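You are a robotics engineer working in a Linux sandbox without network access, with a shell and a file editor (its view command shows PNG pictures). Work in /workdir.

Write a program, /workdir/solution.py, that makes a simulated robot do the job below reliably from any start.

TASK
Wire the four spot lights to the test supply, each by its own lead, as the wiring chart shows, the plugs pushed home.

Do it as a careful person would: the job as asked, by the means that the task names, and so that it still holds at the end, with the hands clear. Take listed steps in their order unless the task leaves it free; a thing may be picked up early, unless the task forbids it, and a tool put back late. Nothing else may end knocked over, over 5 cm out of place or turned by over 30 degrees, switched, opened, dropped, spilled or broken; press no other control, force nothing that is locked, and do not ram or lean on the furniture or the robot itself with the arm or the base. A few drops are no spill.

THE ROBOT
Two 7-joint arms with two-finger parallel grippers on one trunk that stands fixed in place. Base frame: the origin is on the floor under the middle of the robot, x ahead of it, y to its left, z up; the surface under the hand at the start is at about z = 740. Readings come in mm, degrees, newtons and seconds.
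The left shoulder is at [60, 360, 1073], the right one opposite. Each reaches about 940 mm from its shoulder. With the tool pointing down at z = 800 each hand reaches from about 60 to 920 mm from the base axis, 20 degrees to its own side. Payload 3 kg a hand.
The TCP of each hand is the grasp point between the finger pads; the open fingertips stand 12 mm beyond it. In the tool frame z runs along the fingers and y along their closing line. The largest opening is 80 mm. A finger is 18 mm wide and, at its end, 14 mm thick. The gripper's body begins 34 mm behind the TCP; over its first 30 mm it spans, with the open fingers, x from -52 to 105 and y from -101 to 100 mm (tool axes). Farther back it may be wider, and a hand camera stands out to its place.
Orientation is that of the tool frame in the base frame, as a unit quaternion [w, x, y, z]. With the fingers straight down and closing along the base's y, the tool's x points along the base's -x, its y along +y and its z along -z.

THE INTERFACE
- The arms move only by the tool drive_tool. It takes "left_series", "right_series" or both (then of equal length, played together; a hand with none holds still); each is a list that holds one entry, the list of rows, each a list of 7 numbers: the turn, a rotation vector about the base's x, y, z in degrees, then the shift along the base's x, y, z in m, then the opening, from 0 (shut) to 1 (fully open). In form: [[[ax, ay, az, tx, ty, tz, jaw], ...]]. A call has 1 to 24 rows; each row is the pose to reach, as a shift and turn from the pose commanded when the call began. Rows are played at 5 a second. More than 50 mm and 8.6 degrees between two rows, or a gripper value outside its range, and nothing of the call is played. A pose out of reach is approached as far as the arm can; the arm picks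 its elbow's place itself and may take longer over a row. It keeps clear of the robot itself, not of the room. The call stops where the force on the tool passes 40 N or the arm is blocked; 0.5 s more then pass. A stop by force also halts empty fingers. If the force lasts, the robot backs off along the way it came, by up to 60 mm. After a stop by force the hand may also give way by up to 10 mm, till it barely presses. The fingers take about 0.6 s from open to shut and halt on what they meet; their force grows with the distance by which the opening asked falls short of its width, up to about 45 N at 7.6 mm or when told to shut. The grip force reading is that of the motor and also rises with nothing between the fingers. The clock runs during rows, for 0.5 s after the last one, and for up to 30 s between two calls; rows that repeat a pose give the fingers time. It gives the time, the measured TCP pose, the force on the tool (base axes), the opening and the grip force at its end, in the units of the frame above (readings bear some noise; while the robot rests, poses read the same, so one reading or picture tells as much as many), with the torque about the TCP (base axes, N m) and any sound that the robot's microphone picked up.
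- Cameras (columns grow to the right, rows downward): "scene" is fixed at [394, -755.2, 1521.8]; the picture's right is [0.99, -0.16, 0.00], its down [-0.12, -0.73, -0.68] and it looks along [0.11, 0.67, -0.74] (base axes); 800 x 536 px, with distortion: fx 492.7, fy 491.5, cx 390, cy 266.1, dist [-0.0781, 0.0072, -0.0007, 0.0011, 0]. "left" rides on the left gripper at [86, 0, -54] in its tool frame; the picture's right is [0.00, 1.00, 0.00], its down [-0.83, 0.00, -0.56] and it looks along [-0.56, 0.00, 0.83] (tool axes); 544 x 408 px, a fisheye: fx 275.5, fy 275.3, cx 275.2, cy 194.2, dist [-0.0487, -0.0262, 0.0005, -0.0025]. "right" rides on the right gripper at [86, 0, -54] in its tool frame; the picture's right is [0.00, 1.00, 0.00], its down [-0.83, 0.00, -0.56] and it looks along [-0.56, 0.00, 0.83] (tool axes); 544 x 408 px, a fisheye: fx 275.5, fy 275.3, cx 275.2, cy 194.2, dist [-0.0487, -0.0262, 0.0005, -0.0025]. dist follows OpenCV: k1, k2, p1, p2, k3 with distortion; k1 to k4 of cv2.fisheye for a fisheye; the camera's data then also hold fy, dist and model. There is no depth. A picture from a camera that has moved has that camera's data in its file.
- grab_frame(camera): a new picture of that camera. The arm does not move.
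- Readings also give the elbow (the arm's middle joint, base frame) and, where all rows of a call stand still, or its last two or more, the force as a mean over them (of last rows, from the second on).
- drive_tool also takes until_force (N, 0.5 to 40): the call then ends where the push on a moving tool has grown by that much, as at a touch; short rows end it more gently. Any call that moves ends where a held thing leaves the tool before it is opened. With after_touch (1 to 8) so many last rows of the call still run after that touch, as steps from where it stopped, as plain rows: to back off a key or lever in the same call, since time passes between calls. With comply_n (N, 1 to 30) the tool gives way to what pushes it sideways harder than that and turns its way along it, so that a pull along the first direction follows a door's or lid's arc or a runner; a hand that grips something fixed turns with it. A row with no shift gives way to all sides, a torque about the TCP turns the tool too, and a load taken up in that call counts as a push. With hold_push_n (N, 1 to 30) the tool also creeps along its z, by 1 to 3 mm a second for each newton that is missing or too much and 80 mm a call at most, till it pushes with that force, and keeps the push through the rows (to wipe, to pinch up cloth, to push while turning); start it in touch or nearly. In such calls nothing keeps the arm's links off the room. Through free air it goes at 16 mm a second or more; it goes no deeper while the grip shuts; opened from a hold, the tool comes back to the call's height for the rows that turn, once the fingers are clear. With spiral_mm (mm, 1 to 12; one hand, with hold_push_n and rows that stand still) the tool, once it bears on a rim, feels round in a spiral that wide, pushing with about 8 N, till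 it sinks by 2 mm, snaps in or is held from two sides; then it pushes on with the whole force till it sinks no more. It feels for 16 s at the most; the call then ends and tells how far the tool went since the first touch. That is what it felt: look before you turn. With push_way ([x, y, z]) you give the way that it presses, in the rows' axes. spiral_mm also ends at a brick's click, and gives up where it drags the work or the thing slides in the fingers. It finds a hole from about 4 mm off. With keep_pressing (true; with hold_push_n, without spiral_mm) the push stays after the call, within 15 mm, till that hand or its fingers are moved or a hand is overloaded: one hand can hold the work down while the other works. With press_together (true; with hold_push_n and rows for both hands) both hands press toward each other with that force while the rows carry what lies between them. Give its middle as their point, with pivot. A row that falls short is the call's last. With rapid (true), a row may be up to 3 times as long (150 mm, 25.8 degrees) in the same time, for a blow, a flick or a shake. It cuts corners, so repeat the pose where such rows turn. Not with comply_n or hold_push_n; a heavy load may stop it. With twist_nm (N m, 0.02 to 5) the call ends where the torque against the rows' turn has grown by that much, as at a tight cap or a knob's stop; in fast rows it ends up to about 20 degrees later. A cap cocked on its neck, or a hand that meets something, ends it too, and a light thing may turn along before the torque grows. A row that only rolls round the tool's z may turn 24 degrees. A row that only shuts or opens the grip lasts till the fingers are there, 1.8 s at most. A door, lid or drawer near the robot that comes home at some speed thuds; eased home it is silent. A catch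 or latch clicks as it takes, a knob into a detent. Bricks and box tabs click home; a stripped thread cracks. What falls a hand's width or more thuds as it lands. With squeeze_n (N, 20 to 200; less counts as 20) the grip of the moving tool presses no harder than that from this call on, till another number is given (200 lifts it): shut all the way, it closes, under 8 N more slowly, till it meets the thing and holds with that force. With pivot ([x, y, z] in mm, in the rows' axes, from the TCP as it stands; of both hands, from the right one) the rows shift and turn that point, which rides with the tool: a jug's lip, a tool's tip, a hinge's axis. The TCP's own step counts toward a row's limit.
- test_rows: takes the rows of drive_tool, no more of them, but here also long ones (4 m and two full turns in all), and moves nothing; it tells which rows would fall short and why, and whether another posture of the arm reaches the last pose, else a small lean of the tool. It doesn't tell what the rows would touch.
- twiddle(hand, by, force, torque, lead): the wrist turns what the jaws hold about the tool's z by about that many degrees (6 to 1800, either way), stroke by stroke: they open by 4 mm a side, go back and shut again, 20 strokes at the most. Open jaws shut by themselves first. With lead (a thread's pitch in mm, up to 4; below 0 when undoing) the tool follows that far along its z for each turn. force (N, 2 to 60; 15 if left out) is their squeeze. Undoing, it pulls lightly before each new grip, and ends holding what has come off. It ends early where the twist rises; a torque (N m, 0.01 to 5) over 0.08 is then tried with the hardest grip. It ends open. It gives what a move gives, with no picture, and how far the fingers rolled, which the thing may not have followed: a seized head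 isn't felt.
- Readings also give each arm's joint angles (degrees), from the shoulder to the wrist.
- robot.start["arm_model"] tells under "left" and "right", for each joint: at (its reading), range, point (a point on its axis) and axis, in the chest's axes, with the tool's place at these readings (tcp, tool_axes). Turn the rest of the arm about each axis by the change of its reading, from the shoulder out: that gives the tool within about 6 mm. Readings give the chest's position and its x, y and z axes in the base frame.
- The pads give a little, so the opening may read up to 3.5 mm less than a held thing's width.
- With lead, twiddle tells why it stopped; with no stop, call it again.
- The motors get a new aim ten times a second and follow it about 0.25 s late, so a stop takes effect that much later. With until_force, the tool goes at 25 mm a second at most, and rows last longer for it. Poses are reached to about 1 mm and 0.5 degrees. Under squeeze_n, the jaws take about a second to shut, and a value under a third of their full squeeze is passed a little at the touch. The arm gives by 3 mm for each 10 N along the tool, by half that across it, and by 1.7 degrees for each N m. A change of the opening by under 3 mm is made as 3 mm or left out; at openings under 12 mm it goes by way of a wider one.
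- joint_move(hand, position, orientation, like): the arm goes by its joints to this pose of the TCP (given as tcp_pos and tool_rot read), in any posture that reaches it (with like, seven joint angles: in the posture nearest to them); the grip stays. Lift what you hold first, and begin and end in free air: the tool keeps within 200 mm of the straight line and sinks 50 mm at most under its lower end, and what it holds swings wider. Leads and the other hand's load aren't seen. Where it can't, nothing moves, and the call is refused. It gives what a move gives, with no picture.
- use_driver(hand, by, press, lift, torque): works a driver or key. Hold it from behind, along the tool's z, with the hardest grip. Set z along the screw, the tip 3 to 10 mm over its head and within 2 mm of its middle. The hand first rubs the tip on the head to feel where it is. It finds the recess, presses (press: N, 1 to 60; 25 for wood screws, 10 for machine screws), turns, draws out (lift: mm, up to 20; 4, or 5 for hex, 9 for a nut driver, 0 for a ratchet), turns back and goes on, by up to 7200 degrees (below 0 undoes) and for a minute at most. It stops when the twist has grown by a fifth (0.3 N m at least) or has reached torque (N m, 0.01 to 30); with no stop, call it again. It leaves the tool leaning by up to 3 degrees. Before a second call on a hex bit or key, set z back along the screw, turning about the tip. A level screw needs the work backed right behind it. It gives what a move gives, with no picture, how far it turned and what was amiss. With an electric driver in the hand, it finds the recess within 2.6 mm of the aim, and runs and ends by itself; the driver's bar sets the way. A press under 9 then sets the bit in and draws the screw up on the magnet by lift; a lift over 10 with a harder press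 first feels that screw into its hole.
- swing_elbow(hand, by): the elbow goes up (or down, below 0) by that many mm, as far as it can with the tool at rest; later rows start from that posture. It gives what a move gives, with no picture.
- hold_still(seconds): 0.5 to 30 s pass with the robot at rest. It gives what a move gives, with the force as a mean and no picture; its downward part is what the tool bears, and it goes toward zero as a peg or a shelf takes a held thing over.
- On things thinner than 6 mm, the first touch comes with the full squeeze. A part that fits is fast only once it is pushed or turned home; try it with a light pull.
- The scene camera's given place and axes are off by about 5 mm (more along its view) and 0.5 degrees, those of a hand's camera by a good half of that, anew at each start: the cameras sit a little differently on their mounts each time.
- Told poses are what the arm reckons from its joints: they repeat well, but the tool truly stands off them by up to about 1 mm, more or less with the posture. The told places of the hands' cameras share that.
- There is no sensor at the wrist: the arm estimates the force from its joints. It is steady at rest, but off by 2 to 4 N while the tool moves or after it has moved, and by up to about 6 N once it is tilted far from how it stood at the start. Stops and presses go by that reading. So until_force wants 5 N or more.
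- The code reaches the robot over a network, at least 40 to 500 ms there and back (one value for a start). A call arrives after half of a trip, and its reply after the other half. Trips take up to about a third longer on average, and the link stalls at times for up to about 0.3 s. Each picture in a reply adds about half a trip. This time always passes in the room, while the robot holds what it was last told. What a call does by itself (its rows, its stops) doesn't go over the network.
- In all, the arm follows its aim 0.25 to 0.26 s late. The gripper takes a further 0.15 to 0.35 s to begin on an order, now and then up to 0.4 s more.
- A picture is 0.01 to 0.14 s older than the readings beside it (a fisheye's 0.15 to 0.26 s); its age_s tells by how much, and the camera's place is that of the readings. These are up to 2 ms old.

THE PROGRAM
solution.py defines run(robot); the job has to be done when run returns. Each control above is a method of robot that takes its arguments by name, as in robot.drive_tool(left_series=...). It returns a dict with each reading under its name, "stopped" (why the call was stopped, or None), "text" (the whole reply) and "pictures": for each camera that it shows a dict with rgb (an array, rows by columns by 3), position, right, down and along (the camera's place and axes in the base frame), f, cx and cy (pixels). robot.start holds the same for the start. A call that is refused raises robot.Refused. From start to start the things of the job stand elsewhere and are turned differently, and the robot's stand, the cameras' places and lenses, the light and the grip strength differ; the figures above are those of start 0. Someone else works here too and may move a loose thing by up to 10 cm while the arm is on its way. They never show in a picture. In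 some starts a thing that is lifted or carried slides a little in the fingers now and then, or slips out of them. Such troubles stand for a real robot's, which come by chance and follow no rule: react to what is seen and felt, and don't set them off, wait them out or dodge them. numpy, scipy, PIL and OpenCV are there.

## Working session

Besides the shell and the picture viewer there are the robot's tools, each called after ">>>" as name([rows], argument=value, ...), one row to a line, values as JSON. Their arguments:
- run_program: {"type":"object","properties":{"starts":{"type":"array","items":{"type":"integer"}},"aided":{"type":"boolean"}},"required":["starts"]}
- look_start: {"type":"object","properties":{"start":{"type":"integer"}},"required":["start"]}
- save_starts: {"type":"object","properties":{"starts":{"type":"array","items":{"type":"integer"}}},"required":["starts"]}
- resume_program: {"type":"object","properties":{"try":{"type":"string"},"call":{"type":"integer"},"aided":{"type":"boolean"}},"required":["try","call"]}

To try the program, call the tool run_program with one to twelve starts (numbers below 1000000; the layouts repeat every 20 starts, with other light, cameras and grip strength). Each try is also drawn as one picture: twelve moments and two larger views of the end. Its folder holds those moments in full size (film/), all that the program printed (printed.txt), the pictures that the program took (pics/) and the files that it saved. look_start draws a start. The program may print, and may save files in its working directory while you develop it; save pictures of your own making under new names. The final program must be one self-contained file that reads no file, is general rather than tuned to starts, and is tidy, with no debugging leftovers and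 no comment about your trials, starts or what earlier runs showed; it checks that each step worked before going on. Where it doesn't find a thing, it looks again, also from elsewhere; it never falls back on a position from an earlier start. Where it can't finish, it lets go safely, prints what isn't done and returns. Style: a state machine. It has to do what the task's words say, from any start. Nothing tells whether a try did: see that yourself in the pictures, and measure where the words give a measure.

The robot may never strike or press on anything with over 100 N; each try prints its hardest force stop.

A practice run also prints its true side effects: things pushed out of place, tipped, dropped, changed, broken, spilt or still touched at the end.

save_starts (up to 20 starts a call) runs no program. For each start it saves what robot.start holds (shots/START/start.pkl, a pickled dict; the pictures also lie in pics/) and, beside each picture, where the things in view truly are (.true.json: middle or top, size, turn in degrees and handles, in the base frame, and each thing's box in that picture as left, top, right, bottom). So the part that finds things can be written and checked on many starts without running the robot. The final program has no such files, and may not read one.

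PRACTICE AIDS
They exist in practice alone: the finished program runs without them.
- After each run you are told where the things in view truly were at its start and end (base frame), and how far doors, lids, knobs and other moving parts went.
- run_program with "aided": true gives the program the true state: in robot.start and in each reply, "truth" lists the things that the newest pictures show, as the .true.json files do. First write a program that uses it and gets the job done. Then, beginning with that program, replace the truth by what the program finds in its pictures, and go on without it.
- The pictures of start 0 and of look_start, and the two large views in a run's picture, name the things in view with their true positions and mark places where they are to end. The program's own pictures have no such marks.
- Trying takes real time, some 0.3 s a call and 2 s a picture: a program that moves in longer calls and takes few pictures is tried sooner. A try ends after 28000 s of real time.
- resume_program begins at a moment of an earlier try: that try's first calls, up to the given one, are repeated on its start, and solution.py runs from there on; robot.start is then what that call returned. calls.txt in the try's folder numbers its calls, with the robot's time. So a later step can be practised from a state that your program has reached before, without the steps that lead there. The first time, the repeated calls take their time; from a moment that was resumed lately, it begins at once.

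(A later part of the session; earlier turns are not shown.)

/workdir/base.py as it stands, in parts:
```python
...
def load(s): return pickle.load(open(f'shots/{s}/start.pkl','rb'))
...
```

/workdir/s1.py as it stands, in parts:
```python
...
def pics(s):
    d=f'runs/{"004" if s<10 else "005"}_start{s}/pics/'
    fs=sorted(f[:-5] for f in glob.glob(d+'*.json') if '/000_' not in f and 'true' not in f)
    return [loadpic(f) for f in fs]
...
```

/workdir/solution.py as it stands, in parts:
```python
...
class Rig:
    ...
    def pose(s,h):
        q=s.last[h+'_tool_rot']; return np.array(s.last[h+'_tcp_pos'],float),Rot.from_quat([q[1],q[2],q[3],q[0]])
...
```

```bash
cd /workdir
cat > p1.py <<'E'
"""Wire four spot lights to the test supply as the wiring chart shows.

The left hand serves the supply and the right hand the lamps, one at a time.
Lengths are in mm and angles in degrees, in the robot's base frame.
"""
from collections import namedtuple
from functools import cached_property
from itertools import product

import cv2
import numpy as np
from scipy.optimize import least_squares
from scipy.spatial.transform import Rotation

UP = np.array([0.0, 0.0, 1.0])
TABLE_Z = 740.0
SOCKET_Z = TABLE_Z + 40.0

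# A plug is a square bar with a pin in front and a strain relief behind.
PLUG_HALF = np.array([14.0, 7.0, 7.0])
PIN_LENGTH = 10.0
RELIEF_LENGTH = 10.0
RELIEF_RADIUS = 3.4
LYING_Z = TABLE_Z + PLUG_HALF[2]

# Hue of each lead and its tolerance.
HUES = {"red": (2, 20), "yellow": (47, 18), "green": (130, 32), "blue": (221, 28)}

# Per row of sockets: their pitch, and the housing's overhang, depth and height.
Housing = namedtuple("Housing", "pitch overhang depth height")
SUPPLY = Housing(50.0, 38.0, 130.0, 90.0)
LAMPS = Housing(82.0, 30.0, 60.0, 116.0)

CORNERS = np.array(list(product((-1, 1), repeat=3)), float)


def along(heading):
    """The level unit vector with this heading."""
    angle = np.radians(heading)
    return np.array([np.cos(angle), np.sin(angle), 0.0])


def wrap(angle, middle=0.0):
    return (angle - middle + 180.0) % 360.0 - 180.0 + middle


def attitude(heading, pitch=0.0):
    """Axes whose x points along the heading, raised by the pitch."""
    return Rotation.from_euler("ZY", [heading, -pitch], degrees=True).as_matrix()


def ramp(value, low, high):
    return np.clip((value - low) / (high - low), 0.0, 1.0)


def blur(image, sigma):
    return cv2.GaussianBlur(np.asarray(image, np.float32), (0, 0), sigma)


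class Row:
    """Four sockets in a line. Plugs go in along the heading; socket 0 is the leftmost."""

    def __init__(self, housing, middle, heading):
        self.housing = housing
        self.middle = np.array(middle, float)
        self.heading = float(heading)
        self.inward = along(heading)
        self.left = along(heading + 90.0)
        self.offsets = housing.pitch * np.array([1.5, 0.5, -0.5, -1.5])
        self.sockets = self.middle + self.offsets[:, None] * self.left

    def point(self, out, left, z):
        """The point so far out from the face and left of the middle, at height z."""
        place = self.middle - out * self.inward + left * self.left
        return np.array([place[0], place[1], z])

    def local(self, points):
        """The inverse of point()."""
        rel = np.asarray(points, float) - self.middle
        return -rel @ self.inward, rel @ self.left, rel[..., 2] + self.middle[2]


class View:
    """A picture of a hand's fisheye camera; mount is the camera's shift and turn on its seat."""

    def __init__(self, picture, mount=(0.0,) * 6):
        self.picture = picture
        u, _, vt = np.linalg.svd(np.array([picture[k] for k in ("right", "down", "along")], float).T)
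        self.origin = np.array(picture["position"], float) + u @ vt @ np.asarray(mount[:3])
        self.axes = u @ vt @ Rotation.from_rotvec(mount[3:], degrees=True).as_matrix()
        self.focal = np.array([picture["f"], picture.get("fy", picture["f"])])
        self.centre = np.array([picture["cx"], picture["cy"]])

    def project(self, points):
        q = (np.asarray(points, float) - self.origin) @ self.axes
        radius = np.hypot(q[..., 0], q[..., 1]) + 1e-9
        angle = np.arctan2(radius, q[..., 2])
        bent = angle * np.polyval([*self.picture["dist"][3::-1], 1.0], angle ** 2)
        bent = np.where(angle < 1.1, bent, 9.0)
        return q[..., :2] * (bent / radius)[..., None] * self.focal + self.centre

    def sample(self, image, points, outside=0.0):
        """The image's values at a 2-D grid of points in space."""
        pixels = self.project(points).astype(np.float32)
        return cv2.remap(image, pixels[..., 0], pixels[..., 1], cv2.INTER_LINEAR, borderValue=(outside,) * 4)

    @cached_property
    def rgb(self):
        """The picture, smoothed, with the grey of the room made neutral and brought to 100."""
        image = blur(self.picture["rgb"], 0.7)
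        some = image[::4, ::4].reshape(-1, 3)
        some = some[some.min(1) > 0.6 * np.percentile(some.min(1), 70)]
        cast = np.median(some / some.mean(1, keepdims=True), axis=0)
        return (image * (100.0 / np.median(some) / cast)).astype(np.float32)

    @cached_property
    def grey(self):
        return np.asarray(self.picture["rgb"], np.float32).mean(2)

    @cached_property
    def colours(self):
        """For each lead, how surely each pixel has its colour, from 0 to 1."""
        hue = cv2.cvtColor(self.rgb, cv2.COLOR_RGB2HSV)[..., 0]
        top = self.rgb.max(2)
        vivid = ramp((top - self.rgb.min(2)) / (top + 14.0), 0.17, 0.37)
        return {name: (vivid * ramp(abs(wrap(hue - mid)), width + 6, width)).astype(np.float32)
                for name, (mid, width) in HUES.items()}


# ---------------------------------------------------------------- sockets

def grid(origin, down, across, rows, columns):
    """Points origin + row * down + column * across."""
    return (np.asarray(origin, float) + np.asarray(rows, float)[:, None, None] * down
            + np.asarray(columns, float)[None, :, None] * across)


def dark_spots(view, points):
    """How much each point looks like a dark hole in a plain upright face."""
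    image = np.log(blur(view.grey, 0.5) + 8.0)
    around = np.array([view.sample(image, points + 6.5 * np.array([0.0, np.cos(a), np.sin(a)]), np.nan)
                       for a in np.arange(8) * np.pi / 4])
    contrast = around.min(0) - view.sample(image, points, np.nan) - 0.5 * np.ptp(around, axis=0)
    return np.clip(np.nan_to_num(contrast), 0.0, 0.4)


def guess_rows(views, housing, taken=None):
    """The likeliest places of a row of sockets, best first."""
    xs, ys = np.arange(430.0, 820.0), np.arange(-680.0, 480.0)
    points = grid(SOCKET_Z * UP, along(0), along(90), xs, ys)
    spots = sum(cv2.dilate(dark_spots(view, points), np.ones((7, 5), np.uint8)) for view in views)
    spots = np.sqrt(blur(spots, 2.0))
    if taken is not None:
        spots[abs(taken.local(points)[1]) < taken.offsets[0] + taken.housing.overhang] = 0.0
    headings = np.arange(-16.0, 16.5, 1.0)
    scores = np.array([sum(np.roll(spots, np.round(-s[:2]).astype(int), (0, 1))
                           for s in Row(housing, np.zeros(3), heading).sockets) for heading in headings])
    rows = []
    for _ in range(2):
        k, i, j = np.unravel_index(scores.argmax(), scores.shape)
        if scores[k, i, j] > 0.8:
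            rows.append(Row(housing, points[i, j], headings[k]))
        scores[:, max(i - 25, 0):i + 25, max(j - 25, 0):j + 25] = 0.0
    return rows


def spot_socket(view, row, place, reach):
    """The pixel of the socket near a place, seen as a dark disc or a light ring, or None."""
    step, half = 1.0 / 3.0, 20
    radius = np.hypot(*np.meshgrid(*[np.arange(-half, half + 1) * step] * 2))
    count = int(reach / step) + half
    ticks = np.arange(-count, count + 1) * step
    patch = view.sample(view.grey, grid(place, UP, row.left, ticks, ticks), np.nan)
    if np.isnan(patch).any():
        return None
    match = np.maximum(*[cv2.matchTemplate(blur(patch, 1.0), blur(shape, 1.8), cv2.TM_CCOEFF_NORMED)
                         for shape in (radius > 3.3, abs(radius - 3.7) < 0.6)])
    _, best, _, (j, i) = cv2.minMaxLoc(match)
    if best < 0.7 or min(i, j) == 0 or max(i, j) == len(match) - 1:
        return None
    weight = np.maximum(match[i - 1:i + 2, j - 1:j + 2] - match[i - 1:i + 2, j - 1:j + 2].min(), 1e-6)
    di, dj = [weight.sum(axis) @ [-step, 0.0, step] / weight.sum() for axis in (1, 0)]
    return view.project(place + (ticks[i + half] + di) * UP + (ticks[j + half] + dj) * row.left)


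def calibrate(pictures, row):
    """Fit the row and the camera's mount to the sockets seen from several sides; None if they disagree."""
    state = np.r_[np.zeros(6), row.middle, row.heading]
    for reach in (13.0, 4.0):
        seen = []
        for picture in pictures:
            view = View(picture, state[:6])
            pixels = [spot_socket(view, row, place, reach) for place in row.sockets]
            seen += [(picture, k, pixel) for k, pixel in enumerate(pixels) if pixel is not None]
        if len(seen) < 10:
            return None

        def misfit(trial):
            sockets = Row(row.housing, trial[6:9], trial[9]).sockets
            errors = [(View(picture, trial[:6]).project(sockets[k]) - pixel) / 0.7 for picture, k, pixel in seen]
            return np.concatenate([*errors, trial[:3] / 3.0, trial[3:6] / 0.35, [trial[8] - SOCKET_Z]])

        fit = least_squares(misfit, state, loss="cauchy", f_scale=2.0)
        state = fit.x
        row = Row(row.housing, state[6:9], state[9])
    good = np.hypot(*fit.fun[:2 * len(seen)].reshape(-1, 2).T) < 2.5
    counts = np.bincount([k for (_, k, _), ok in zip(seen, good) if ok], minlength=4)
    log("calibrate", len(seen), counts, state.round(2), np.sqrt(np.mean(fit.fun[:2 * len(seen)] ** 2)).round(2))  #DBG
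    return (row, state[:6]) if counts.min() >= 2 and counts.sum() >= 10 else None


# ---------------------------------------------------------------- chart and lamps

def name_finishes(shades):
    """Which of four RGB shades is gold, black, silver and white; None if that is unclear."""
    shades = np.array(shades, float)
    warmth = (shades[:, 0] - shades[:, 2]) / (shades.max(1) + 14.0)
    gold = int(warmth.argmax())
    light = shades.mean(1)
    black, silver, white = [k for k in np.argsort(light) if k != gold]
    log("finishes", shades.round().astype(int).tolist())  #DBG
    if warmth[gold] < 0.25 or light[silver] < 1.15 * light[black] or light[white] < 1.08 * light[silver]:
        return None
    names = {gold: "gold", black: "black", silver: "silver", white: "white"}
    return [names[k] for k in range(4)]


def read_lamps(views, lamps):
    """The finish of each lamp, from the left, told by its rim and its face."""
    turn = np.array([along(a) for a in np.arange(0, 360, 10)])
    shades = []
    for offset in lamps.offsets:
        rim = lamps.point(-30.0, offset, TABLE_Z + LAMPS.height + 1.0) + 27.0 * turn[None]
        face = grid(lamps.point(0.0, offset, TABLE_Z), UP, lamps.left, np.arange(22, 34, 2), np.arange(-18, 19, 3))
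        shades.append(np.mean([np.nanmedian([np.median(view.sample(view.rgb, part, np.nan).reshape(-1, 3), 0)
                                             for view in views], axis=0) for part in (rim, face)], axis=0))
    return name_finishes(shades) if np.isfinite(shades).all() else None


def find_bar(mask):
    """The left and right end (column, row) of the longest thin level bar in a mask, or None."""
    count, labels, stats, _ = cv2.connectedComponentsWithStats(mask.astype(np.uint8))
    for label in 1 + np.argsort(-stats[1:count, cv2.CC_STAT_WIDTH])[:3]:
        part = labels == label
        thickness = part.sum(0)
        columns = np.flatnonzero((thickness > 0) & (thickness < 1.7 * np.median(thickness[thickness > 0])))
        if len(columns) > 80 and np.median(thickness[columns]) < 0.16 * len(columns):
            rows = np.arange(len(part)) @ part[:, columns] / thickness[columns]
            line = np.polyfit(columns, rows, 1)
            if np.std(rows - np.polyval(line, columns)) < 2.0:
                return np.array([[c, np.polyval(line, c)] for c in columns[[0, -1]]])
    return None


def read_chart(view, lamps):
    """For outputs A to D, the lead's colour and the lamp's finish; None if the chart is not read.

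    Each line of the chart is a bar in the lead's colour that ends at a swatch of the lamp's finish.
    """
    points = grid(lamps.point(-215.0, 500.0, 1080.0), -UP, -lamps.left, np.arange(300), np.arange(750))
    image = view.sample(view.rgb, points)
    lines = []
    for colour, sure in view.colours.items():
        bar = find_bar(view.sample(sure, points) > 0.4)
        if bar is None:
            return None
        swatch = bar[1] + 0.13 * (bar[1] - bar[0])
        shade = np.median(cv2.getRectSubPix(image, (11, 11), tuple(map(float, swatch))).reshape(-1, 3), 0)
        lines.append((bar[:, 1].mean(), colour, shade, np.ptp(bar[:, 0])))
    heights, colours, shades, lengths = zip(*sorted(lines, key=lambda line: line[0]))
    finishes = name_finishes(shades)
    if finishes is None or np.diff(heights).min() < 15 or min(lengths) < 0.7 * max(lengths):
        return None
    return list(zip(colours, finishes))
E
cat > t1.py <<'E'
import json,glob,sys,time
exec(open('p1.py').read())
def log(*a): print('   ',*a)
def pic(f):
    d=json.load(open(f[:-4]+'.json')); d['rgb']=cv2.imread(f)[:,:,::-1].copy(); return d
FACE={s:575 for s in range(20)}; FACE.update({16:625,18:625,0:675,17:675})
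DY=dict(zip(range(20),[-40,110,60,10,10,60,60,-90,-90,10,-40,10,10,60,-40,10,10,10,110,110]))
if __name__=='__main__':
  def log(*a): pass
  for s in range(20):
    fs=sorted(f for f in glob.glob(f'runs/00{4 if s<10 else 5}_start{s}/pics/*.png') if '/000_' not in f)
    L=[View(pic(f)) for f in fs if 'left' in f]; R=[View(pic(f)) for f in fs if 'right' in f]
    t0=time.time(); a=guess_rows(L[1:],SUPPLY); b=guess_rows(R[1:],LAMPS,a[0])
    lam=Row(LAMPS,[FACE[s],DY[s]-248,780],0)
    ch=[read_chart(v,lam) for v in (L[0],R[0])]
    print(s,[(r.middle[:2]-[FACE[s],DY[s]+75]).tolist()+[r.heading] for r in a],[(r.middle[:2]-[FACE[s],DY[s]-248]).tolist()+[r.heading] for r in b],[c and ''.join(x[0]+y[0]+' ' for x,y in c) for c in ch],read_lamps(R,lam),'%.1f'%(time.time()-t0))
E
python3 t1.py 2>&1 | sed 's/\.0//g'
```

```text
0 [[7, 1, 1], [6, 52, 1]] [[-1, -2, 1], [0, -83, 2]] ['rg bw ys gb ', 'rg bw ys gb '] None 2.6
1 [[-3, 2, 0], [-5, -48, -2]] [[-2, -2, 0], [-2, -83, -2]] ['rg bw ys gb ', 'rg bw ys gb '] ['white', 'black', 'gold', 'silver'] 2.3
2 [[-3, 1, 0], [-3, -49, 0]] [[-3, -1, 0], [-3, -82, 0]] ['rg bw ys gb ', 'rg bw ys gb '] ['white', 'black', 'gold', 'silver'] 2
3 [[1, 2, 0], [1, 52, 0]] [[-3, 2, 0], [-2, -161, 1]] ['rg bw ys gb ', 'rg bw ys gb '] None 2.7
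4 [[-5, -4, 1], [-5, -53, 0]] [[-3, 0, 0], [-2, -83, 3]] ['rg bw ys gb ', 'rg bw ys gb '] None 2.7
5 [[2, 0, 0], [2, -50, 0]] [[0, 1, 0], [0, -81, -2]] ['rg bw ys gb ', 'rg bw ys gb '] ['white', 'black', 'gold', 'silver'] 2.5
6 [[-2, 1, 0], [-2, 50, 0]] [[1, -3, 0], [1, -83, -2]] ['rg bw ys gb ', 'rg bw ys gb '] ['white', 'black', 'gold', 'silver'] 2.1
7 [[2, -1, 0], [0, 51, 3]] [[0, -1, 0], [0, 80, 0]] ['rg bw ys gb ', 'rg bw ys gb '] ['white', 'black', 'gold', 'silver'] 2.1
8 [[1, -2, 1], [-1, 49, 2]] [[-3, -2, 0], [-3, 80, 0]] ['rg bw ys gb ', 'rg bw ys gb '] None 2
9 [[-1, 1, 1], [-1, -49, -1]] [[-1, -2, 0], [-1, -84, 0]] ['rg bw ys gb ', 'rg bw ys gb '] None 1.9
10 [[-1, -1, 0], [-2, 48, 3]] [[-2, -3, 0], [-2, -167, 0]] ['rg bw ys gb ', 'rg bw ys gb '] None 2
11 [[-2, -3, 0], [-3, 46, 1]] [[-3, -3, 0], [-3, -84, -2]] ['rg bw ys gb ', 'rg bw ys gb '] None 2.4
12 [[-1, 2, 0], [-1, 52, 0]] [[-5, 6, 0], [-5, 87, 0]] ['rg bw ys gb ', 'rg bw ys gb '] ['white', 'black', 'gold', 'silver'] 2
13 [[-2, 1, 0], [-2, 51, -1]] [[-3, 1, 0], [-4, -81, 0]] ['rg bw ys gb ', 'rg bw ys gb '] ['white', 'black', 'gold', 'silver'] 2
14 [[2, -1, 0], [0, 49, 3]] [[-1, 1, 0], [-1, -80, 1]] ['rg bw ys gb ', 'rg bw ys gb '] ['white', 'black', 'gold', 'silver'] 2
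15 [[-4, -1, 0], [-3, 49, -1]] [[3, 1, 0], [2, -80, 2]] ['rg bw ys gb ', 'rg bw ys gb '] ['white', 'black', 'gold', 'silver'] 2
16 [[-1, -2, 0], [-1, -52, 0]] [[0, -2, 0], [-1, -83, 0]] ['rg bw ys gb ', 'rg bw ys gb '] ['white', 'black', 'gold', 'silver'] 2
17 [[-7, -2, 0], [-7, 48, 0]] [[1, 0, 0], [2, -82, 0]] ['rg bw ys gb ', 'rg bw ys gb '] ['white', 'black', 'gold', 'silver'] 2
18 [[0, 0, 0], [0, -50, 0]] [[1, -2, 0], [-4, -165, -3]] ['rg bw ys gb ', 'rg bw ys gb '] ['white', 'black', 'gold', 'silver'] 2
19 [[-2, 2, 0], [-4, -48, -2]] [[-5, -2, 0], [-4, -83, 2]] ['rg bw ys gb ', 'rg bw ys gb '] ['white', 'black', 'gold', 'silver'] 2
```

```bash
cd /workdir && cat >> p1.py <<'E'


# ---------------------------------------------------------------- plugs

Plug = namedtuple("Plug", "colour centre heading misfit")


def outline_distance(view, pixels, centre, axes):
    """How far each pixel lies outside the outline of a plug's body and relief, in mm at the plug."""
    scale = view.focal[0] / np.linalg.norm(centre - view.origin)
    corners = view.project(centre + (CORNERS * (PLUG_HALF - 0.4)) @ axes.T)
    hull = corners[cv2.convexHull(corners.astype(np.float32), returnPoints=False)[:, 0]]
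    edges = np.roll(hull, -1, axis=0) - hull
    normals = edges[:, ::-1] * [1.0, -1.0] / (np.linalg.norm(edges, axis=1, keepdims=True) + 1e-9)
    body = (pixels @ normals.T - (hull * normals).sum(1)).max(1)
    root, end = view.project(centre - np.outer([PLUG_HALF[0], PLUG_HALF[0] + RELIEF_LENGTH], axes[:, 0]))
    share = np.clip((pixels - root) @ (end - root) / ((end - root) @ (end - root) + 1e-9), 0.0, 1.0)
    relief = np.linalg.norm(pixels - root - share[:, None] * (end - root), axis=1)
    return np.minimum(body / scale, relief / scale - RELIEF_RADIUS + 0.6 * share)


def foreign(view, colour):
    """How surely each pixel shows another lead than this one."""
    return np.max([sure for name, sure in view.colours.items() if name != colour], axis=0)


def fit_outline(view, colour, place, spread):
    """Fit a plug to the pixels of its colour; place(offsets) gives its centre and axes.

    Returns the offsets, each expected within its spread, and the share of the outline that is amiss.
    """
    centre, axes = place(np.zeros(len(spread)))
    scale = view.focal[0] / np.linalg.norm(centre - view.origin)
    stride = max(1, int(scale / 1.3))
    height, width = view.grey.shape
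    middle = np.round(view.project(centre)).astype(int)
    ticks = np.arange(-int(36 * scale), int(36 * scale) + 1, stride)
    pixels = middle + np.stack(np.meshgrid(ticks, ticks), -1).reshape(-1, 2)
    pixels = pixels[((pixels >= 0) & (pixels < [width, height])).all(1)]
    pixels = pixels[outline_distance(view, pixels, centre, axes) < 9.0]
    if len(pixels) < 100:
        return np.zeros(len(spread)), 1.0
    own = view.colours[colour][pixels[:, 1], pixels[:, 0]]
    weight = 1.0 - 0.9 * blur(foreign(view, colour), 1.0)[pixels[:, 1], pixels[:, 0]]

    def drawn(state):
        distance = outline_distance(view, pixels, *place(state[1:])) - state[0] / scale
        return 0.5 - 0.5 * np.tanh(distance / max(0.7, 1.0 / scale)), distance

    def errors(state):
        return np.r_[weight * (drawn(state)[0] - own) * stride / scale, state / np.r_[1.0, spread]]

    state = least_squares(errors, np.zeros(len(spread) + 1), diff_step=None, xtol=1e-3, ftol=1e-4, max_nfev=30).x
    model, distance = drawn(state)
    return state[1:], (weight * abs(model - own))[distance < 4.0].sum() / (model.sum() + 1e-6)


def fit_lying(view, colour, centre, heading):
    def place(offsets):
        return np.array([centre[0] + offsets[0], centre[1] + offsets[1], LYING_Z]), attitude(heading + offsets[2])

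    offsets, misfit = fit_outline(view, colour, place, [8.0, 8.0, 30.0])
    return Plug(colour, place(offsets)[0], heading + offsets[2], misfit)


def find_plugs(view, colour, points):
    """The plugs of a colour that lie on the table within a 1 mm grid of points, best first."""
    own = view.sample(view.colours[colour], points)
    mass = blur(own, 4.0)
    mass *= 1.0 + 0.7 * (mass > 0.35) * blur(view.sample(foreign(view, colour), points), 4.0)
    mass[blur(own, 14.0) > 0.7] = 0.0
    plugs = []
    for _ in range(5):
        i, j = np.unravel_index(mass.argmax(), mass.shape)
        if mass[i, j] < 0.7:
            break
        cv2.circle(mass, (int(j), int(i)), 18, 0.0, -1)

        def filled(heading):
            bar = grid(points[i, j], along(heading), along(heading + 90), np.arange(-14, 15, 2), np.arange(-5, 6, 2))
            return view.sample(view.colours[colour], bar).sum()

        heading = max(range(0, 180, 10), key=filled)
        first = fit_lying(view, colour, points[i, j], heading)
        if first.misfit < 0.6:
            plug = min((fit_lying(view, colour, first.centre, first.heading + turn) for turn in (0, 180)),
                       key=lambda fit: fit.misfit)
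            if plug.misfit < PLUG_MISFIT and all(np.linalg.norm(plug.centre - p.centre) > 12 for p in plugs):
                plugs.append(plug)
    return sorted(plugs, key=lambda plug: plug.misfit)
E
sed -i 's/^CORNERS = .*/PLUG_MISFIT = 0.35\n&/' p1.py
cat > p2.py <<'E'


# ---------------------------------------------------------------- hands

class Setback(Exception):
    """A step did not work out."""


# The tool's place, the heading of its camera side, and how far its fingers lean that way.
Pose = namedtuple("Pose", "position heading tilt")


def tool_axes(pose):
    return attitude(pose.heading, pose.tilt) * [1.0, -1.0, -1.0]


def shifted(pose, shift):
    return pose._replace(position=pose.position + shift)


def between(start, end, step):
    """Poses from start (left out) to end, at most a step and 7.5 degrees apart."""
    turn = np.hypot(end.heading - start.heading, end.tilt - start.tilt)
    count = max(1, int(np.ceil(max(np.linalg.norm(end.position - start.position) / step, turn / 7.5))))
    return [Pose(*(a + (b - a) * k / count for a, b in zip(start, end))) for k in range(1, count + 1)]


class Hand:
    """One arm with its gripper and camera. side is +1 for the left and -1 for the right."""

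    def __init__(self, robot, name):
        self.robot = robot
        self.name = name
        self.side = 1 if name == "left" else -1
        self.mount = np.zeros(6)
        self.opening = 80.0
        self.take(robot.start)

    def take(self, reply):
        """Take over the readings of a reply."""
        self.reply = reply
        self.position = np.array(reply[self.name + "_tcp_pos"], float)
        self.axes = Rotation.from_quat(np.roll(reply[self.name + "_tool_rot"], -1)).as_matrix()
        self.aim = self.position, Rotation.from_matrix(self.axes)
        self.gap = reply[self.name + "_finger_gap"]
        self.joints = np.array(reply[self.name + "_joint angles"], float)
        heading = wrap(np.degrees(np.arctan2(self.axes[0, 1], -self.axes[1, 1])), 110.0 * self.side)
        self.pose = Pose(self.position, heading, np.degrees(np.arcsin(self.axes[2, 0])))

    def heard(self, sound):
        return any(sound in line for line in self.reply["text"].splitlines() if line.startswith("heard"))

    def is_at(self, pose):
        askew = Rotation.from_matrix(self.axes.T @ tool_axes(pose)).magnitude()
        return np.linalg.norm(self.position - pose.position) < 3.5 and askew < np.radians(2.5)

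    def drive(self, rows, **options):
        rows = [[*map(float, row), float(self.opening / 80.0)] for row in rows]
        self.take(self.robot.drive_tool(**{self.name + "_series": [rows]}, **options))
        trace(self, options)  #DBG

    def move(self, *stations, step=40.0, **options):
        """Go through the stations; tells whether the last one was reached without a stop."""
        path = [pose for start, end in zip((self.pose, *stations), stations) for pose in between(start, end, step)]
        for first in range(0, len(path), 24):
            part = path[first:first + 24]
            place, turn = self.aim
            self.drive([[*(Rotation.from_matrix(tool_axes(pose)) * turn.inv()).as_rotvec(degrees=True),
                         *(pose.position - place) / 1000.0] for pose in part], **options)
            if self.reply["stopped"] or not self.is_at(part[-1]):
                return False
            self.aim = (self.position + part[-1].position) / 2.0, self.aim[1]
        return True

    def go(self, *stations, **options):
        if not self.move(*stations, **options):
            raise Setback(f"the {self.name} hand did not get through")

    def grip(self, opening):
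        """Set the fingers' opening with the tool at rest."""
        self.opening = opening
        aim = self.aim
        self.drive([[0.0] * 6] * 2)
        if not self.reply["stopped"]:
            self.aim = aim

    def unwind(self):
        """High in free air, bring a wound-up shoulder or wrist back to the plain elbow-up posture."""
        offset = self.position - [60.0, 360.0 * self.side, 0.0]
        swing = -self.side * np.degrees(np.arctan2(offset[1], offset[0]))
        if max(abs(self.joints[0] - swing), abs(self.joints[2])) < 30.0 and abs(self.joints[4]) < 70.0:
            return
        like = [swing, 0.0, 0.0, 145.0, 0.0, 40.0, swing + self.side * self.pose.heading - 180.0]
        try:
            self.take(self.robot.joint_move(hand=self.name, position=self.position.tolist(), like=list(map(float, like)),
                                            orientation=list(self.reply[self.name + "_tool_rot"])))
            trace(self, "unwind")  #DBG
        except self.robot.Refused:
            log("unwind refused")  #DBG
            pass

    def look(self):
        reply = self.robot.grab_frame(camera=self.name)
        shot(self, reply)  #DBG
        return View(reply["pictures"][self.name], self.mount)
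E
cat > dbg.py <<'E'
import time as _time, pickle as _pickle
_T0=_time.time(); _N=[0]; TRUTH={}
def log(*a):
    with open('log.txt','a') as f: print(*a,file=f)
def trace(h,o):
    r=h.reply; st=r['stopped']
    if st: st='TOUCH' if 'as much as was asked' in st else st[:110]
    ex=[l for l in r['text'].split('\n') if l.startswith(('heard','the '))]
    log('  .%s t%.0f'%(h.name[0],r['t']),h.position.round(1).tolist(),'h%.1f t%.1f'%h.pose[1:],'F',np.round(r[h.name+'_force']).astype(int).tolist(),'g',h.gap,'j',h.joints.round().astype(int).tolist(),o or '',st or '',ex or '')
def shot(h,r):
    _N[0]+=1; p=r['pictures'][h.name]; T=r.get('truth')
    if T is not None:
        T=T['things'] if isinstance(T,dict) else T; TRUTH['now']=[t for t in T if 'plug' in t['name']]
    with open('v%03d.pkl'%_N[0],'wb') as f: _pickle.dump(dict(picture=p,mount=h.mount,hand=h.name,pos=h.position,axes=h.axes,gap=h.gap,truth=T),f)
    log('  shot',_N[0],h.name)
def near_truth(colour,c):
    P=[t for t in TRUTH.get('now',[]) if t['name'].startswith(colour)]
    if not P: return ''
    t=min(P,key=lambda t:np.linalg.norm(np.array(t['centre'])-c)); return 'TRUE-est %s tilt %s'%((np.array(t['centre'])-c).round(1).tolist(),t['tilt'])
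E
cat > build.py <<'E'
import sys
dbg=len(sys.argv)>1 and sys.argv[1]=='dbg'
parts=sys.argv[2:] or ['p1.py','p2.py','p3.py']
s=''.join(open(f).read() for f in parts)
if dbg: s+='\n\n'+open('dbg.py').read()
else: s=''.join(l for l in s.splitlines(True) if '#DBG' not in l)
open('solution.py','w').write(s); compile(s,'solution.py','exec'); print(len(s.splitlines()),'lines')
E
cat > e1.py <<'E'

def run(robot):
    left,right=Hand(robot,'left'),Hand(robot,'right')
    park=lambda h: Pose(np.array([400.,420. if h.side>0 else -560.,1000.]),90.*h.side,10.)
    right.go(park(right)); rows={}
    for hand,housing,ys in ((left,SUPPLY,(40,170)),(right,LAMPS,(-330,-200))):
        s=hand.side; views=[]
        for y in ys:
            hand.go(Pose(np.array([480.,y,920.]),180.*s,-10.)); views.append(hand.look())
        row=guess_rows(views,housing,rows.get('left'))[0]
        w=row.offsets[0]*0.45; pics=[]
        if s<0:
            hand.go(Pose(row.point(95,140,1020),-180.,-40.)); chart=hand.look()
            hand.go(Pose(row.point(90,w,920),-180.,-15.))
        for out,left_,z,head,tilt in ((70,-s*w,860,180,-15),(70,s*w,860,180,-15),(135,0,880,90,15),(135,s*w,835,0,30),(135,-s*w,835,0,30)):
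            p=Pose(row.point(out,left_,z),row.heading+s*head,tilt)
            if head==90: hand.go(hand.pose._replace(position=row.point(135,s*w,880)))
            hand.go(p); pics.append(hand.look().picture)
        row,hand.mount=calibrate(pics,row); rows[hand.name]=row
        if s<0:
            log('chart',read_chart(View(chart.picture,hand.mount),row))
            log('lamps',read_lamps([View(v.picture,hand.mount) for v in views+[chart]],row))
        hand.go(Pose(row.point(170,s*(30 if s>0 else 100),930),s*90.,20.)); hand.unwind(); hand.look()
        hand.go(park(hand)); hand.unwind()
E
python3 build.py dbg p1.py p2.py e1.py
```

```text
515 lines
```

>>> run_program(starts=[20,21,22,23,24,25,27,28,31,37], aided=true)

```text
start 20: the program ran to its end; ended at 64 s after 41 calls; force stops 0; side effects: none; picture: runs/010_start20/film.png
truly, at the start (base frame, mm): red lead middle [446.0, -77.0, 743.0]; red plug middle [423.0, 163.0, 747.0], turned 31.0 degrees; red plug middle [438.0, -318.0, 747.0], turned -88.0 degrees; blue lead middle [586.0, -87.0, 743.0]; blue plug middle [596.0, 142.0, 747.0], turned 15.0 degrees; blue plug middle [577.0, -315.0, 747.0], turned 17.0 degrees; yellow lead middle [426.0, -217.0, 743.0]; yellow plug middle [443.0, 23.0, 747.0], turned 4.0 degrees; yellow plug middle [409.0, -457.0, 747.0], turned 6.0 degrees; green lead middle [515.0, -118.0, 743.0]; green plug middle [490.0, 110.0, 747.0], turned 23.0 degrees; green plug middle [541.0, -345.0, 747.0], turned 21.0 degrees
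truly, at the end (base frame, mm): red lead middle [446.0, -77.0, 743.0]; red plug middle [423.0, 163.0, 747.0], turned 31.0 degrees; red plug middle [438.0, -318.0, 747.0], turned -88.0 degrees; blue lead middle [586.0, -87.0, 743.0]; blue plug middle [596.0, 142.0, 747.0], turned 15.0 degrees; blue plug middle [577.0, -315.0, 747.0], turned 17.0 degrees; yellow lead middle [426.0, -217.0, 743.0]; yellow plug middle [443.0, 23.0, 747.0], turned 4.0 degrees; yellow plug middle [409.0, -457.0, 747.0], turned 6.0 degrees; green lead middle [515.0, -118.0, 743.0]; green plug middle [490.0, 110.0, 747.0], turned 23.0 degrees; green plug middle [541.0, -345.0, 747.0], turned 21.0 degrees; red stick lamp middle [516.0, 375.0, 803.0], turned 150.0 degrees; green stick lamp middle [516.0, 311.0, 803.0], turned 30.0 degrees; green stick lamp middle [580.0, 439.0, 803.0], turned 110.0 degrees; red stick lamp middle [580.0, 375.0, 803.0], turned -90.0 degrees

start 21: the program ran to its end; ended at 64 s after 40 calls; force stops 0; side effects: none; picture: runs/010_start21/film.png
truly, at the start (base frame, mm): red lead middle [432.0, -108.0, 743.0]; red plug middle [412.0, 133.0, 747.0], turned -115.0 degrees; red plug middle [479.0, -344.0, 747.0], turned 44.0 degrees; blue lead middle [492.0, 87.0, 743.0]; blue plug middle [456.0, 313.0, 747.0], turned 26.0 degrees; blue plug middle [527.0, -139.0, 747.0], turned 28.0 degrees; yellow lead middle [316.0, 67.0, 743.0]; yellow plug middle [320.0, 308.0, 747.0], turned 7.0 degrees; yellow plug middle [313.0, -174.0, 747.0], turned 8.0 degrees; green lead middle [426.0, 19.0, 743.0]; green plug middle [397.0, 245.0, 747.0], turned 25.0 degrees; green plug middle [456.0, -208.0, 747.0], turned 23.0 degrees; green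 stick lamp middle [544.0, 461.0, 803.0], turned -170.0 degrees; wiring chart middle [832.0, 59.0, 908.0], turned -90.0 degrees; red stick lamp middle [480.0, 461.0, 803.0], turned -130.0 degrees; red stick lamp middle [544.0, 525.0, 803.0], turned -10.0 degrees
truly, at the end (base frame, mm): red lead middle [432.0, -108.0, 743.0]; red plug middle [412.0, 133.0, 747.0], turned -115.0 degrees; red plug middle [479.0, -344.0, 747.0], turned 44.0 degrees; blue lead middle [492.0, 87.0, 743.0]; blue plug middle [456.0, 313.0, 747.0], turned 26.0 degrees; blue plug middle [527.0, -139.0, 747.0], turned 28.0 degrees; yellow lead middle [316.0, 67.0, 743.0]; yellow plug middle [320.0, 308.0, 747.0], turned 7.0 degrees; yellow plug middle [313.0, -174.0, 747.0], turned 8.0 degrees; green lead middle [426.0, 19.0, 743.0]; green plug middle [397.0, 245.0, 747.0], turned 25.0 degrees; green plug middle [456.0, -208.0, 747.0], turned 23.0 degrees; green stick lamp middle [416.0, 461.0, 803.0], turned 30.0 degrees; red stick lamp middle [480.0, 461.0, 803.0], turned -130.0 degrees; red stick lamp middle [416.0, 525.0, 803.0], turned 150.0 degrees; red stick lamp middle [480.0, 525.0, 803.0], turned -90.0 degrees

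start 22: the program ran to its end; ended at 58 s after 41 calls; force stops 0; side effects: none; picture: runs/010_start22/film.png
truly, at the start (base frame, mm): red lead middle [366.0, -45.0, 743.0]; red plug middle [369.0, 196.0, 747.0], turned 9.0 degrees; red plug middle [363.0, -285.0, 747.0], turned 9.0 degrees; blue lead middle [498.0, 31.0, 743.0]; blue plug middle [507.0, 259.0, 747.0], turned 15.0 degrees; blue plug middle [490.0, -198.0, 747.0], turned 17.0 degrees; yellow lead middle [309.0, 18.0, 743.0]; yellow plug middle [321.0, 258.0, 747.0], turned 5.0 degrees; yellow plug middle [297.0, -223.0, 747.0], turned 6.0 degrees; green lead middle [483.0, -125.0, 743.0]; green plug middle [536.0, 98.0, 747.0], turned 44.0 degrees; green plug middle [454.0, -352.0, 747.0], turned 21.0 degrees; green stick lamp middle [544.0, 411.0, 803.0], turned -170.0 degrees; red stick lamp middle [480.0, 411.0, 803.0], turned -130.0 degrees; green stick lamp middle [416.0, 411.0, 803.0], turned 30.0 degrees; red stick lamp middle [544.0, 475.0, 803.0], turned -10.0 degrees
truly, at the end (base frame, mm): red lead middle [366.0, -45.0, 743.0]; red plug middle [369.0, 196.0, 747.0], turned 9.0 degrees; red plug middle [363.0, -285.0, 747.0], turned 9.0 degrees; blue lead middle [498.0, 31.0, 743.0]; blue plug middle [507.0, 259.0, 747.0], turned 15.0 degrees; blue plug middle [490.0, -198.0, 747.0], turned 17.0 degrees; yellow lead middle [309.0, 18.0, 743.0]; yellow plug middle [321.0, 258.0, 747.0], turned 5.0 degrees; yellow plug middle [297.0, -223.0, 747.0], turned 6.0 degrees; green lead middle [483.0, -125.0, 743.0]; green plug middle [536.0, 98.0, 747.0], turned 44.0 degrees; green plug middle [454.0, -352.0, 747.0], turned 21.0 degrees; green stick lamp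 middle [416.0, 411.0, 803.0], turned 30.0 degrees; red stick lamp middle [480.0, 411.0, 803.0], turned -130.0 degrees; red stick lamp middle [480.0, 475.0, 803.0], turned -90.0 degrees; green stick lamp middle [544.0, 411.0, 803.0], turned -170.0 degrees

start 23: the program ran to its end; ended at 63 s after 41 calls; force stops 0; side effects: none; picture: runs/010_start23/film.png
truly, at the start (base frame, mm): red lead middle [417.0, -210.0, 743.0]; red plug middle [465.0, 26.0, 747.0], turned -40.0 degrees; red plug middle [368.0, -445.0, 747.0], turned 2.0 degrees; blue lead middle [373.0, -24.0, 743.0]; blue plug middle [406.0, 202.0, 747.0], turned 16.0 degrees; blue plug middle [389.0, -255.0, 747.0], turned 15.0 degrees; yellow lead middle [301.0, -41.0, 743.0]; yellow plug middle [333.0, 198.0, 747.0], turned 0.0 degrees; yellow plug middle [268.0, -279.0, 747.0], turned 2.0 degrees; green lead middle [463.0, -88.0, 743.0]; green plug middle [401.0, 132.0, 747.0], turned 31.0 degrees; green plug middle [526.0, -308.0, 747.0], turned 33.0 degrees; green stick lamp middle [544.0, 361.0, 803.0], turned -170.0 degrees; red stick lamp middle [480.0, 361.0, 803.0], turned -130.0 degrees; green stick lamp middle [416.0, 361.0, 803.0], turned 30.0 degrees; wiring chart middle [829.0, -12.0, 908.0], turned -89.0 degrees
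truly, at the end (base frame, mm): red lead middle [417.0, -210.0, 743.0]; red plug middle [465.0, 26.0, 747.0], turned -40.0 degrees; red plug middle [368.0, -445.0, 747.0], turned 2.0 degrees; blue lead middle [373.0, -24.0, 743.0]; blue plug middle [406.0, 202.0, 747.0], turned 16.0 degrees; blue plug middle [389.0, -255.0, 747.0], turned 15.0 degrees; yellow lead middle [301.0, -41.0, 743.0]; yellow plug middle [333.0, 198.0, 747.0], turned 0.0 degrees; yellow plug middle [268.0, -279.0, 747.0], turned 2.0 degrees; green lead middle [463.0, -88.0, 743.0]; green plug middle [401.0, 132.0, 747.0], turned 31.0 degrees; green plug middle [526.0, -308.0, 747.0], turned 33.0 degrees; red stick lamp middle [416.0, 425.0, 803.0], turned 150.0 degrees; green stick lamp middle [416.0, 361.0, 803.0], turned 30.0 degrees; red stick lamp middle [480.0, 425.0, 803.0], turned -90.0 degrees; red stick lamp middle [480.0, 361.0, 803.0], turned -130.0 degrees

start 24: the program ran to its end; ended at 53 s after 40 calls; force stops 0; side effects: none; picture: runs/010_start24/film.png
truly, at the start (base frame, mm): red lead middle [444.0, -206.0, 743.0]; red plug middle [417.0, 34.0, 747.0], turned 16.0 degrees; red plug middle [471.0, -445.0, 747.0], turned 16.0 degrees; blue lead middle [535.0, -85.0, 744.0]; blue plug middle [540.0, 140.0, 747.0], turned 0.0 degrees; blue plug middle [530.0, -309.0, 747.0], turned -87.0 degrees; yellow lead middle [389.0, -71.0, 743.0]; yellow plug middle [386.0, 170.0, 747.0], turned 8.0 degrees; yellow plug middle [391.0, -312.0, 747.0], turned 10.0 degrees; green lead middle [523.0, -217.0, 744.0]; green plug middle [528.0, 5.0, 747.0], turned -87.0 degrees; green plug middle [526.0, -442.0, 747.0], turned 8.0 degrees; green stick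 lamp middle [544.0, 361.0, 803.0], turned -170.0 degrees; red stick lamp middle [480.0, 361.0, 803.0], turned -130.0 degrees; wiring chart middle [805.0, -52.0, 908.0], turned -97.0 degrees; green stick lamp middle [416.0, 361.0, 803.0], turned 30.0 degrees
truly, at the end (base frame, mm): red lead middle [444.0, -206.0, 743.0]; red plug middle [417.0, 34.0, 747.0], turned 16.0 degrees; red plug middle [471.0, -445.0, 747.0], turned 16.0 degrees; blue lead middle [535.0, -85.0, 744.0]; blue plug middle [540.0, 140.0, 747.0], turned 0.0 degrees; blue plug middle [530.0, -309.0, 747.0], turned -87.0 degrees; yellow lead middle [389.0, -71.0, 743.0]; yellow plug middle [386.0, 170.0, 747.0], turned 8.0 degrees; yellow plug middle [391.0, -312.0, 747.0], turned 10.0 degrees; green lead middle [523.0, -217.0, 744.0]; green plug middle [528.0, 5.0, 747.0], turned -87.0 degrees; green plug middle [526.0, -442.0, 747.0], turned 8.0 degrees; red stick lamp middle [416.0, 425.0, 803.0], turned 150.0 degrees; green stick lamp middle [416.0, 361.0, 803.0], turned 30.0 degrees; red stick lamp middle [480.0, 425.0, 803.0], turned -90.0 degrees; red stick lamp middle [480.0, 361.0, 803.0], turned -130.0 degrees

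start 25: the program ran to its end; ended at 54 s after 40 calls; force stops 0; side effects: none; picture: runs/010_start25/film.png
truly, at the start (base frame, mm): red lead middle [500.0, -171.0, 743.0]; red plug middle [558.0, 63.0, 747.0], turned -5.0 degrees; red plug middle [443.0, -405.0, 747.0], turned -4.0 degrees; blue lead middle [490.0, -2.0, 743.0]; blue plug middle [500.0, 227.0, 747.0], turned 15.0 degrees; blue plug middle [479.0, -230.0, 747.0], turned 16.0 degrees; yellow lead middle [339.0, -39.0, 743.0]; yellow plug middle [339.0, 202.0, 747.0], turned 36.0 degrees; yellow plug middle [339.0, -280.0, 747.0], turned 12.0 degrees; green lead middle [387.0, 44.0, 743.0]; green plug middle [338.0, 267.0, 747.0], turned 85.0 degrees; green plug middle [411.0, -185.0, 747.0], turned 42.0 degrees; green stick lamp middle [544.0, 411.0, 803.0], turned -170.0 degrees; red stick lamp middle [480.0, 411.0, 803.0], turned -130.0 degrees; red stick lamp middle [544.0, 475.0, 803.0], turned -10.0 degrees; green stick lamp middle [416.0, 411.0, 803.0], turned 30.0 degrees
truly, at the end (base frame, mm): red lead middle [500.0, -171.0, 743.0]; red plug middle [558.0, 63.0, 747.0], turned -5.0 degrees; red plug middle [443.0, -405.0, 747.0], turned -4.0 degrees; blue lead middle [490.0, -2.0, 743.0]; blue plug middle [500.0, 227.0, 747.0], turned 15.0 degrees; blue plug middle [479.0, -230.0, 747.0], turned 16.0 degrees; yellow lead middle [339.0, -39.0, 743.0]; yellow plug middle [339.0, 202.0, 747.0], turned 36.0 degrees; yellow plug middle [339.0, -280.0, 747.0], turned 12.0 degrees; green lead middle [387.0, 44.0, 743.0]; green plug middle [338.0, 267.0, 747.0], turned 85.0 degrees; green plug middle [411.0, -185.0, 747.0], turned 42.0 degrees; green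 stick lamp middle [416.0, 411.0, 803.0], turned 30.0 degrees; red stick lamp middle [416.0, 475.0, 803.0], turned 150.0 degrees; red stick lamp middle [480.0, 411.0, 803.0], turned -130.0 degrees; red stick lamp middle [480.0, 475.0, 803.0], turned -90.0 degrees

start 27: the program ran to its end; ended at 66 s after 40 calls; force stops 0; side effects: none; picture: runs/010_start27/film.png
truly, at the start (base frame, mm): red lead middle [370.0, -268.0, 744.0]; red plug middle [363.0, -30.0, 747.0], turned -83.0 degrees; red plug middle [370.0, -506.0, 747.0], turned -24.0 degrees; blue lead middle [451.0, -168.0, 743.0]; blue plug middle [393.0, 54.0, 747.0], turned 32.0 degrees; blue plug middle [510.0, -389.0, 747.0], turned 34.0 degrees; yellow lead middle [291.0, -155.0, 743.0]; yellow plug middle [274.0, 85.0, 747.0], turned 12.0 degrees; yellow plug middle [309.0, -395.0, 747.0], turned 13.0 degrees; green lead middle [385.0, -139.0, 743.0]; green plug middle [355.0, 87.0, 747.0], turned -57.0 degrees; green plug middle [413.0, -366.0, 747.0], turned 57.0 degrees; green stick lamp middle [416.0, 261.0, 803.0], turned 30.0 degrees; red stick lamp middle [480.0, 261.0, 803.0], turned -130.0 degrees; green stick lamp middle [544.0, 261.0, 803.0], turned -170.0 degrees; red stick lamp middle [416.0, 325.0, 803.0], turned 150.0 degrees
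truly, at the end (base frame, mm): red lead middle [370.0, -268.0, 744.0]; red plug middle [363.0, -30.0, 747.0], turned -83.0 degrees; red plug middle [370.0, -506.0, 747.0], turned -24.0 degrees; blue lead middle [451.0, -168.0, 743.0]; blue plug middle [393.0, 54.0, 747.0], turned 32.0 degrees; blue plug middle [510.0, -389.0, 747.0], turned 34.0 degrees; yellow lead middle [291.0, -155.0, 743.0]; yellow plug middle [274.0, 85.0, 747.0], turned 12.0 degrees; yellow plug middle [309.0, -395.0, 747.0], turned 13.0 degrees; green lead middle [385.0, -139.0, 743.0]; green plug middle [355.0, 87.0, 747.0], turned -57.0 degrees; green plug middle [413.0, -366.0, 747.0], turned 57.0 degrees; green stick lamp middle [416.0, 389.0, 803.0], turned -50.0 degrees; green stick lamp middle [480.0, 389.0, 803.0], turned 110.0 degrees; red stick lamp middle [416.0, 325.0, 803.0], turned 150.0 degrees; red stick lamp middle [480.0, 325.0, 803.0], turned -90.0 degrees

start 28: the program ran to its end; ended at 57 s after 40 calls; force stops 0; side effects: none; picture: runs/010_start28/film.png
truly, at the start (base frame, mm): red lead middle [333.0, -133.0, 743.0]; red plug middle [282.0, 103.0, 747.0], turned 21.0 degrees; red plug middle [383.0, -368.0, 747.0], turned 22.0 degrees; blue lead middle [496.0, -200.0, 743.0]; blue plug middle [501.0, 29.0, 747.0], turned 16.0 degrees; blue plug middle [491.0, -429.0, 747.0], turned 18.0 degrees; yellow lead middle [396.0, -306.0, 743.0]; yellow plug middle [411.0, -65.0, 747.0], turned 12.0 degrees; yellow plug middle [378.0, -545.0, 747.0], turned 9.0 degrees; green lead middle [544.0, -257.0, 743.0]; green plug middle [558.0, -29.0, 747.0], turned 13.0 degrees; green plug middle [529.0, -485.0, 747.0], turned 11.0 degrees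; wiring chart middle [823.0, -196.0, 908.0], turned -89.0 degrees; green stick lamp middle [544.0, 261.0, 803.0], turned -170.0 degrees; red stick lamp middle [480.0, 261.0, 803.0], turned -130.0 degrees; bowl guard middle [520.0, -720.0, 759.0], turned -90.0 degrees
truly, at the end (base frame, mm): red lead middle [333.0, -133.0, 743.0]; red plug middle [282.0, 103.0, 747.0], turned 21.0 degrees; red plug middle [383.0, -368.0, 747.0], turned 22.0 degrees; blue lead middle [496.0, -200.0, 743.0]; blue plug middle [501.0, 29.0, 747.0], turned 16.0 degrees; blue plug middle [491.0, -429.0, 747.0], turned 18.0 degrees; yellow lead middle [396.0, -306.0, 743.0]; yellow plug middle [411.0, -65.0, 747.0], turned 12.0 degrees; yellow plug middle [378.0, -545.0, 747.0], turned 9.0 degrees; green lead middle [544.0, -257.0, 743.0]; green plug middle [558.0, -29.0, 747.0], turned 13.0 degrees; green plug middle [529.0, -485.0, 747.0], turned 11.0 degrees; red stick lamp middle [480.0, 325.0, 803.0], turned -90.0 degrees; yellow stick lamp middle [544.0, 389.0, 803.0], turned 70.0 degrees; green stick lamp middle [416.0, 261.0, 803.0], turned 30.0 degrees; red stick lamp middle [544.0, 325.0, 803.0], turned -10.0 degrees

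start 31: the program ran to its end; ended at 59 s after 40 calls; force stops 0; side effects: none; picture: runs/010_start31/film.png
truly, at the start (base frame, mm): red lead middle [390.0, -157.0, 743.0]; red plug middle [360.0, 81.0, 747.0], turned -82.0 degrees; red plug middle [418.0, -396.0, 747.0], turned 19.0 degrees; blue lead middle [520.0, -117.0, 744.0]; blue plug middle [545.0, 110.0, 747.0], turned 12.0 degrees; blue plug middle [499.0, -344.0, 747.0], turned 178.0 degrees; yellow lead middle [339.0, -81.0, 743.0]; yellow plug middle [378.0, 157.0, 747.0], turned 17.0 degrees; yellow plug middle [300.0, -319.0, 747.0], turned -99.0 degrees; green lead middle [513.0, -60.0, 744.0]; green plug middle [456.0, 160.0, 747.0], turned 5.0 degrees; green plug middle [562.0, -282.0, 747.0], turned 20.0 degrees; green stick lamp middle [544.0, 361.0, 803.0], turned -170.0 degrees; red stick lamp middle [480.0, 361.0, 803.0], turned -130.0 degrees; green stick lamp middle [416.0, 361.0, 803.0], turned 30.0 degrees; red stick lamp middle [544.0, 425.0, 803.0], turned -10.0 degrees
truly, at the end (base frame, mm): red lead middle [390.0, -157.0, 743.0]; red plug middle [360.0, 81.0, 747.0], turned -82.0 degrees; red plug middle [418.0, -396.0, 747.0], turned 19.0 degrees; blue lead middle [520.0, -117.0, 744.0]; blue plug middle [545.0, 110.0, 747.0], turned 12.0 degrees; blue plug middle [499.0, -344.0, 747.0], turned 178.0 degrees; yellow lead middle [339.0, -81.0, 743.0]; yellow plug middle [378.0, 157.0, 747.0], turned 17.0 degrees; yellow plug middle [300.0, -319.0, 747.0], turned -99.0 degrees; green lead middle [513.0, -60.0, 744.0]; green plug middle [456.0, 160.0, 747.0], turned 5.0 degrees; green plug middle [562.0, -282.0, 747.0], turned 20.0 degrees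; red stick lamp middle [416.0, 425.0, 803.0], turned 150.0 degrees; green stick lamp middle [416.0, 361.0, 803.0], turned 30.0 degrees; green stick lamp middle [416.0, 489.0, 803.0], turned -50.0 degrees; red stick lamp middle [480.0, 425.0, 803.0], turned -90.0 degrees

start 37: the program ran to its end; ended at 56 s after 40 calls; force stops 0; side effects: none; picture: runs/010_start37/film.png
truly, at the start (base frame, mm): red lead middle [524.0, -213.0, 743.0]; red plug middle [469.0, 22.0, 747.0], turned 22.0 degrees; red plug middle [578.0, -447.0, 747.0], turned 23.0 degrees; blue lead middle [609.0, -31.0, 743.0]; blue plug middle [586.0, 197.0, 747.0], turned 25.0 degrees; blue plug middle [632.0, -258.0, 747.0], turned 20.0 degrees; yellow lead middle [444.0, -189.0, 743.0]; yellow plug middle [389.0, 46.0, 747.0], turned 21.0 degrees; yellow plug middle [499.0, -423.0, 747.0], turned 22.0 degrees; green lead middle [620.0, -142.0, 743.0]; green plug middle [637.0, 88.0, 747.0], turned 61.0 degrees; green plug middle [657.0, -369.0, 747.0], turned 54.0 degrees; green stick lamp middle [644.0, 361.0, 803.0], turned -170.0 degrees; red stick lamp middle [580.0, 361.0, 803.0], turned -130.0 degrees; green stick lamp middle [516.0, 361.0, 803.0], turned 30.0 degrees; red stick lamp middle [644.0, 425.0, 803.0], turned -10.0 degrees
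truly, at the end (base frame, mm): red lead middle [524.0, -213.0, 743.0]; red plug middle [469.0, 22.0, 747.0], turned 22.0 degrees; red plug middle [578.0, -447.0, 747.0], turned 23.0 degrees; blue lead middle [609.0, -31.0, 743.0]; blue plug middle [586.0, 197.0, 747.0], turned 25.0 degrees; yellow lead middle [444.0, -189.0, 743.0]; yellow plug middle [389.0, 46.0, 747.0], turned 21.0 degrees; yellow plug middle [499.0, -423.0, 747.0], turned 22.0 degrees; green lead middle [620.0, -142.0, 743.0]; green plug middle [637.0, 88.0, 747.0], turned 61.0 degrees; green plug middle [657.0, -369.0, 747.0], turned 54.0 degrees; red stick lamp middle [516.0, 425.0, 803.0], turned 150.0 degrees; green stick lamp middle [516.0, 361.0, 803.0], turned 30.0 degrees; green stick lamp middle [516.0, 489.0, 803.0], turned -50.0 degrees; guard nut middle [455.0, -605.0, 746.0], turned -90.0 degrees; red stick lamp middle [580.0, 425.0, 803.0], turned -90.0 degrees
```

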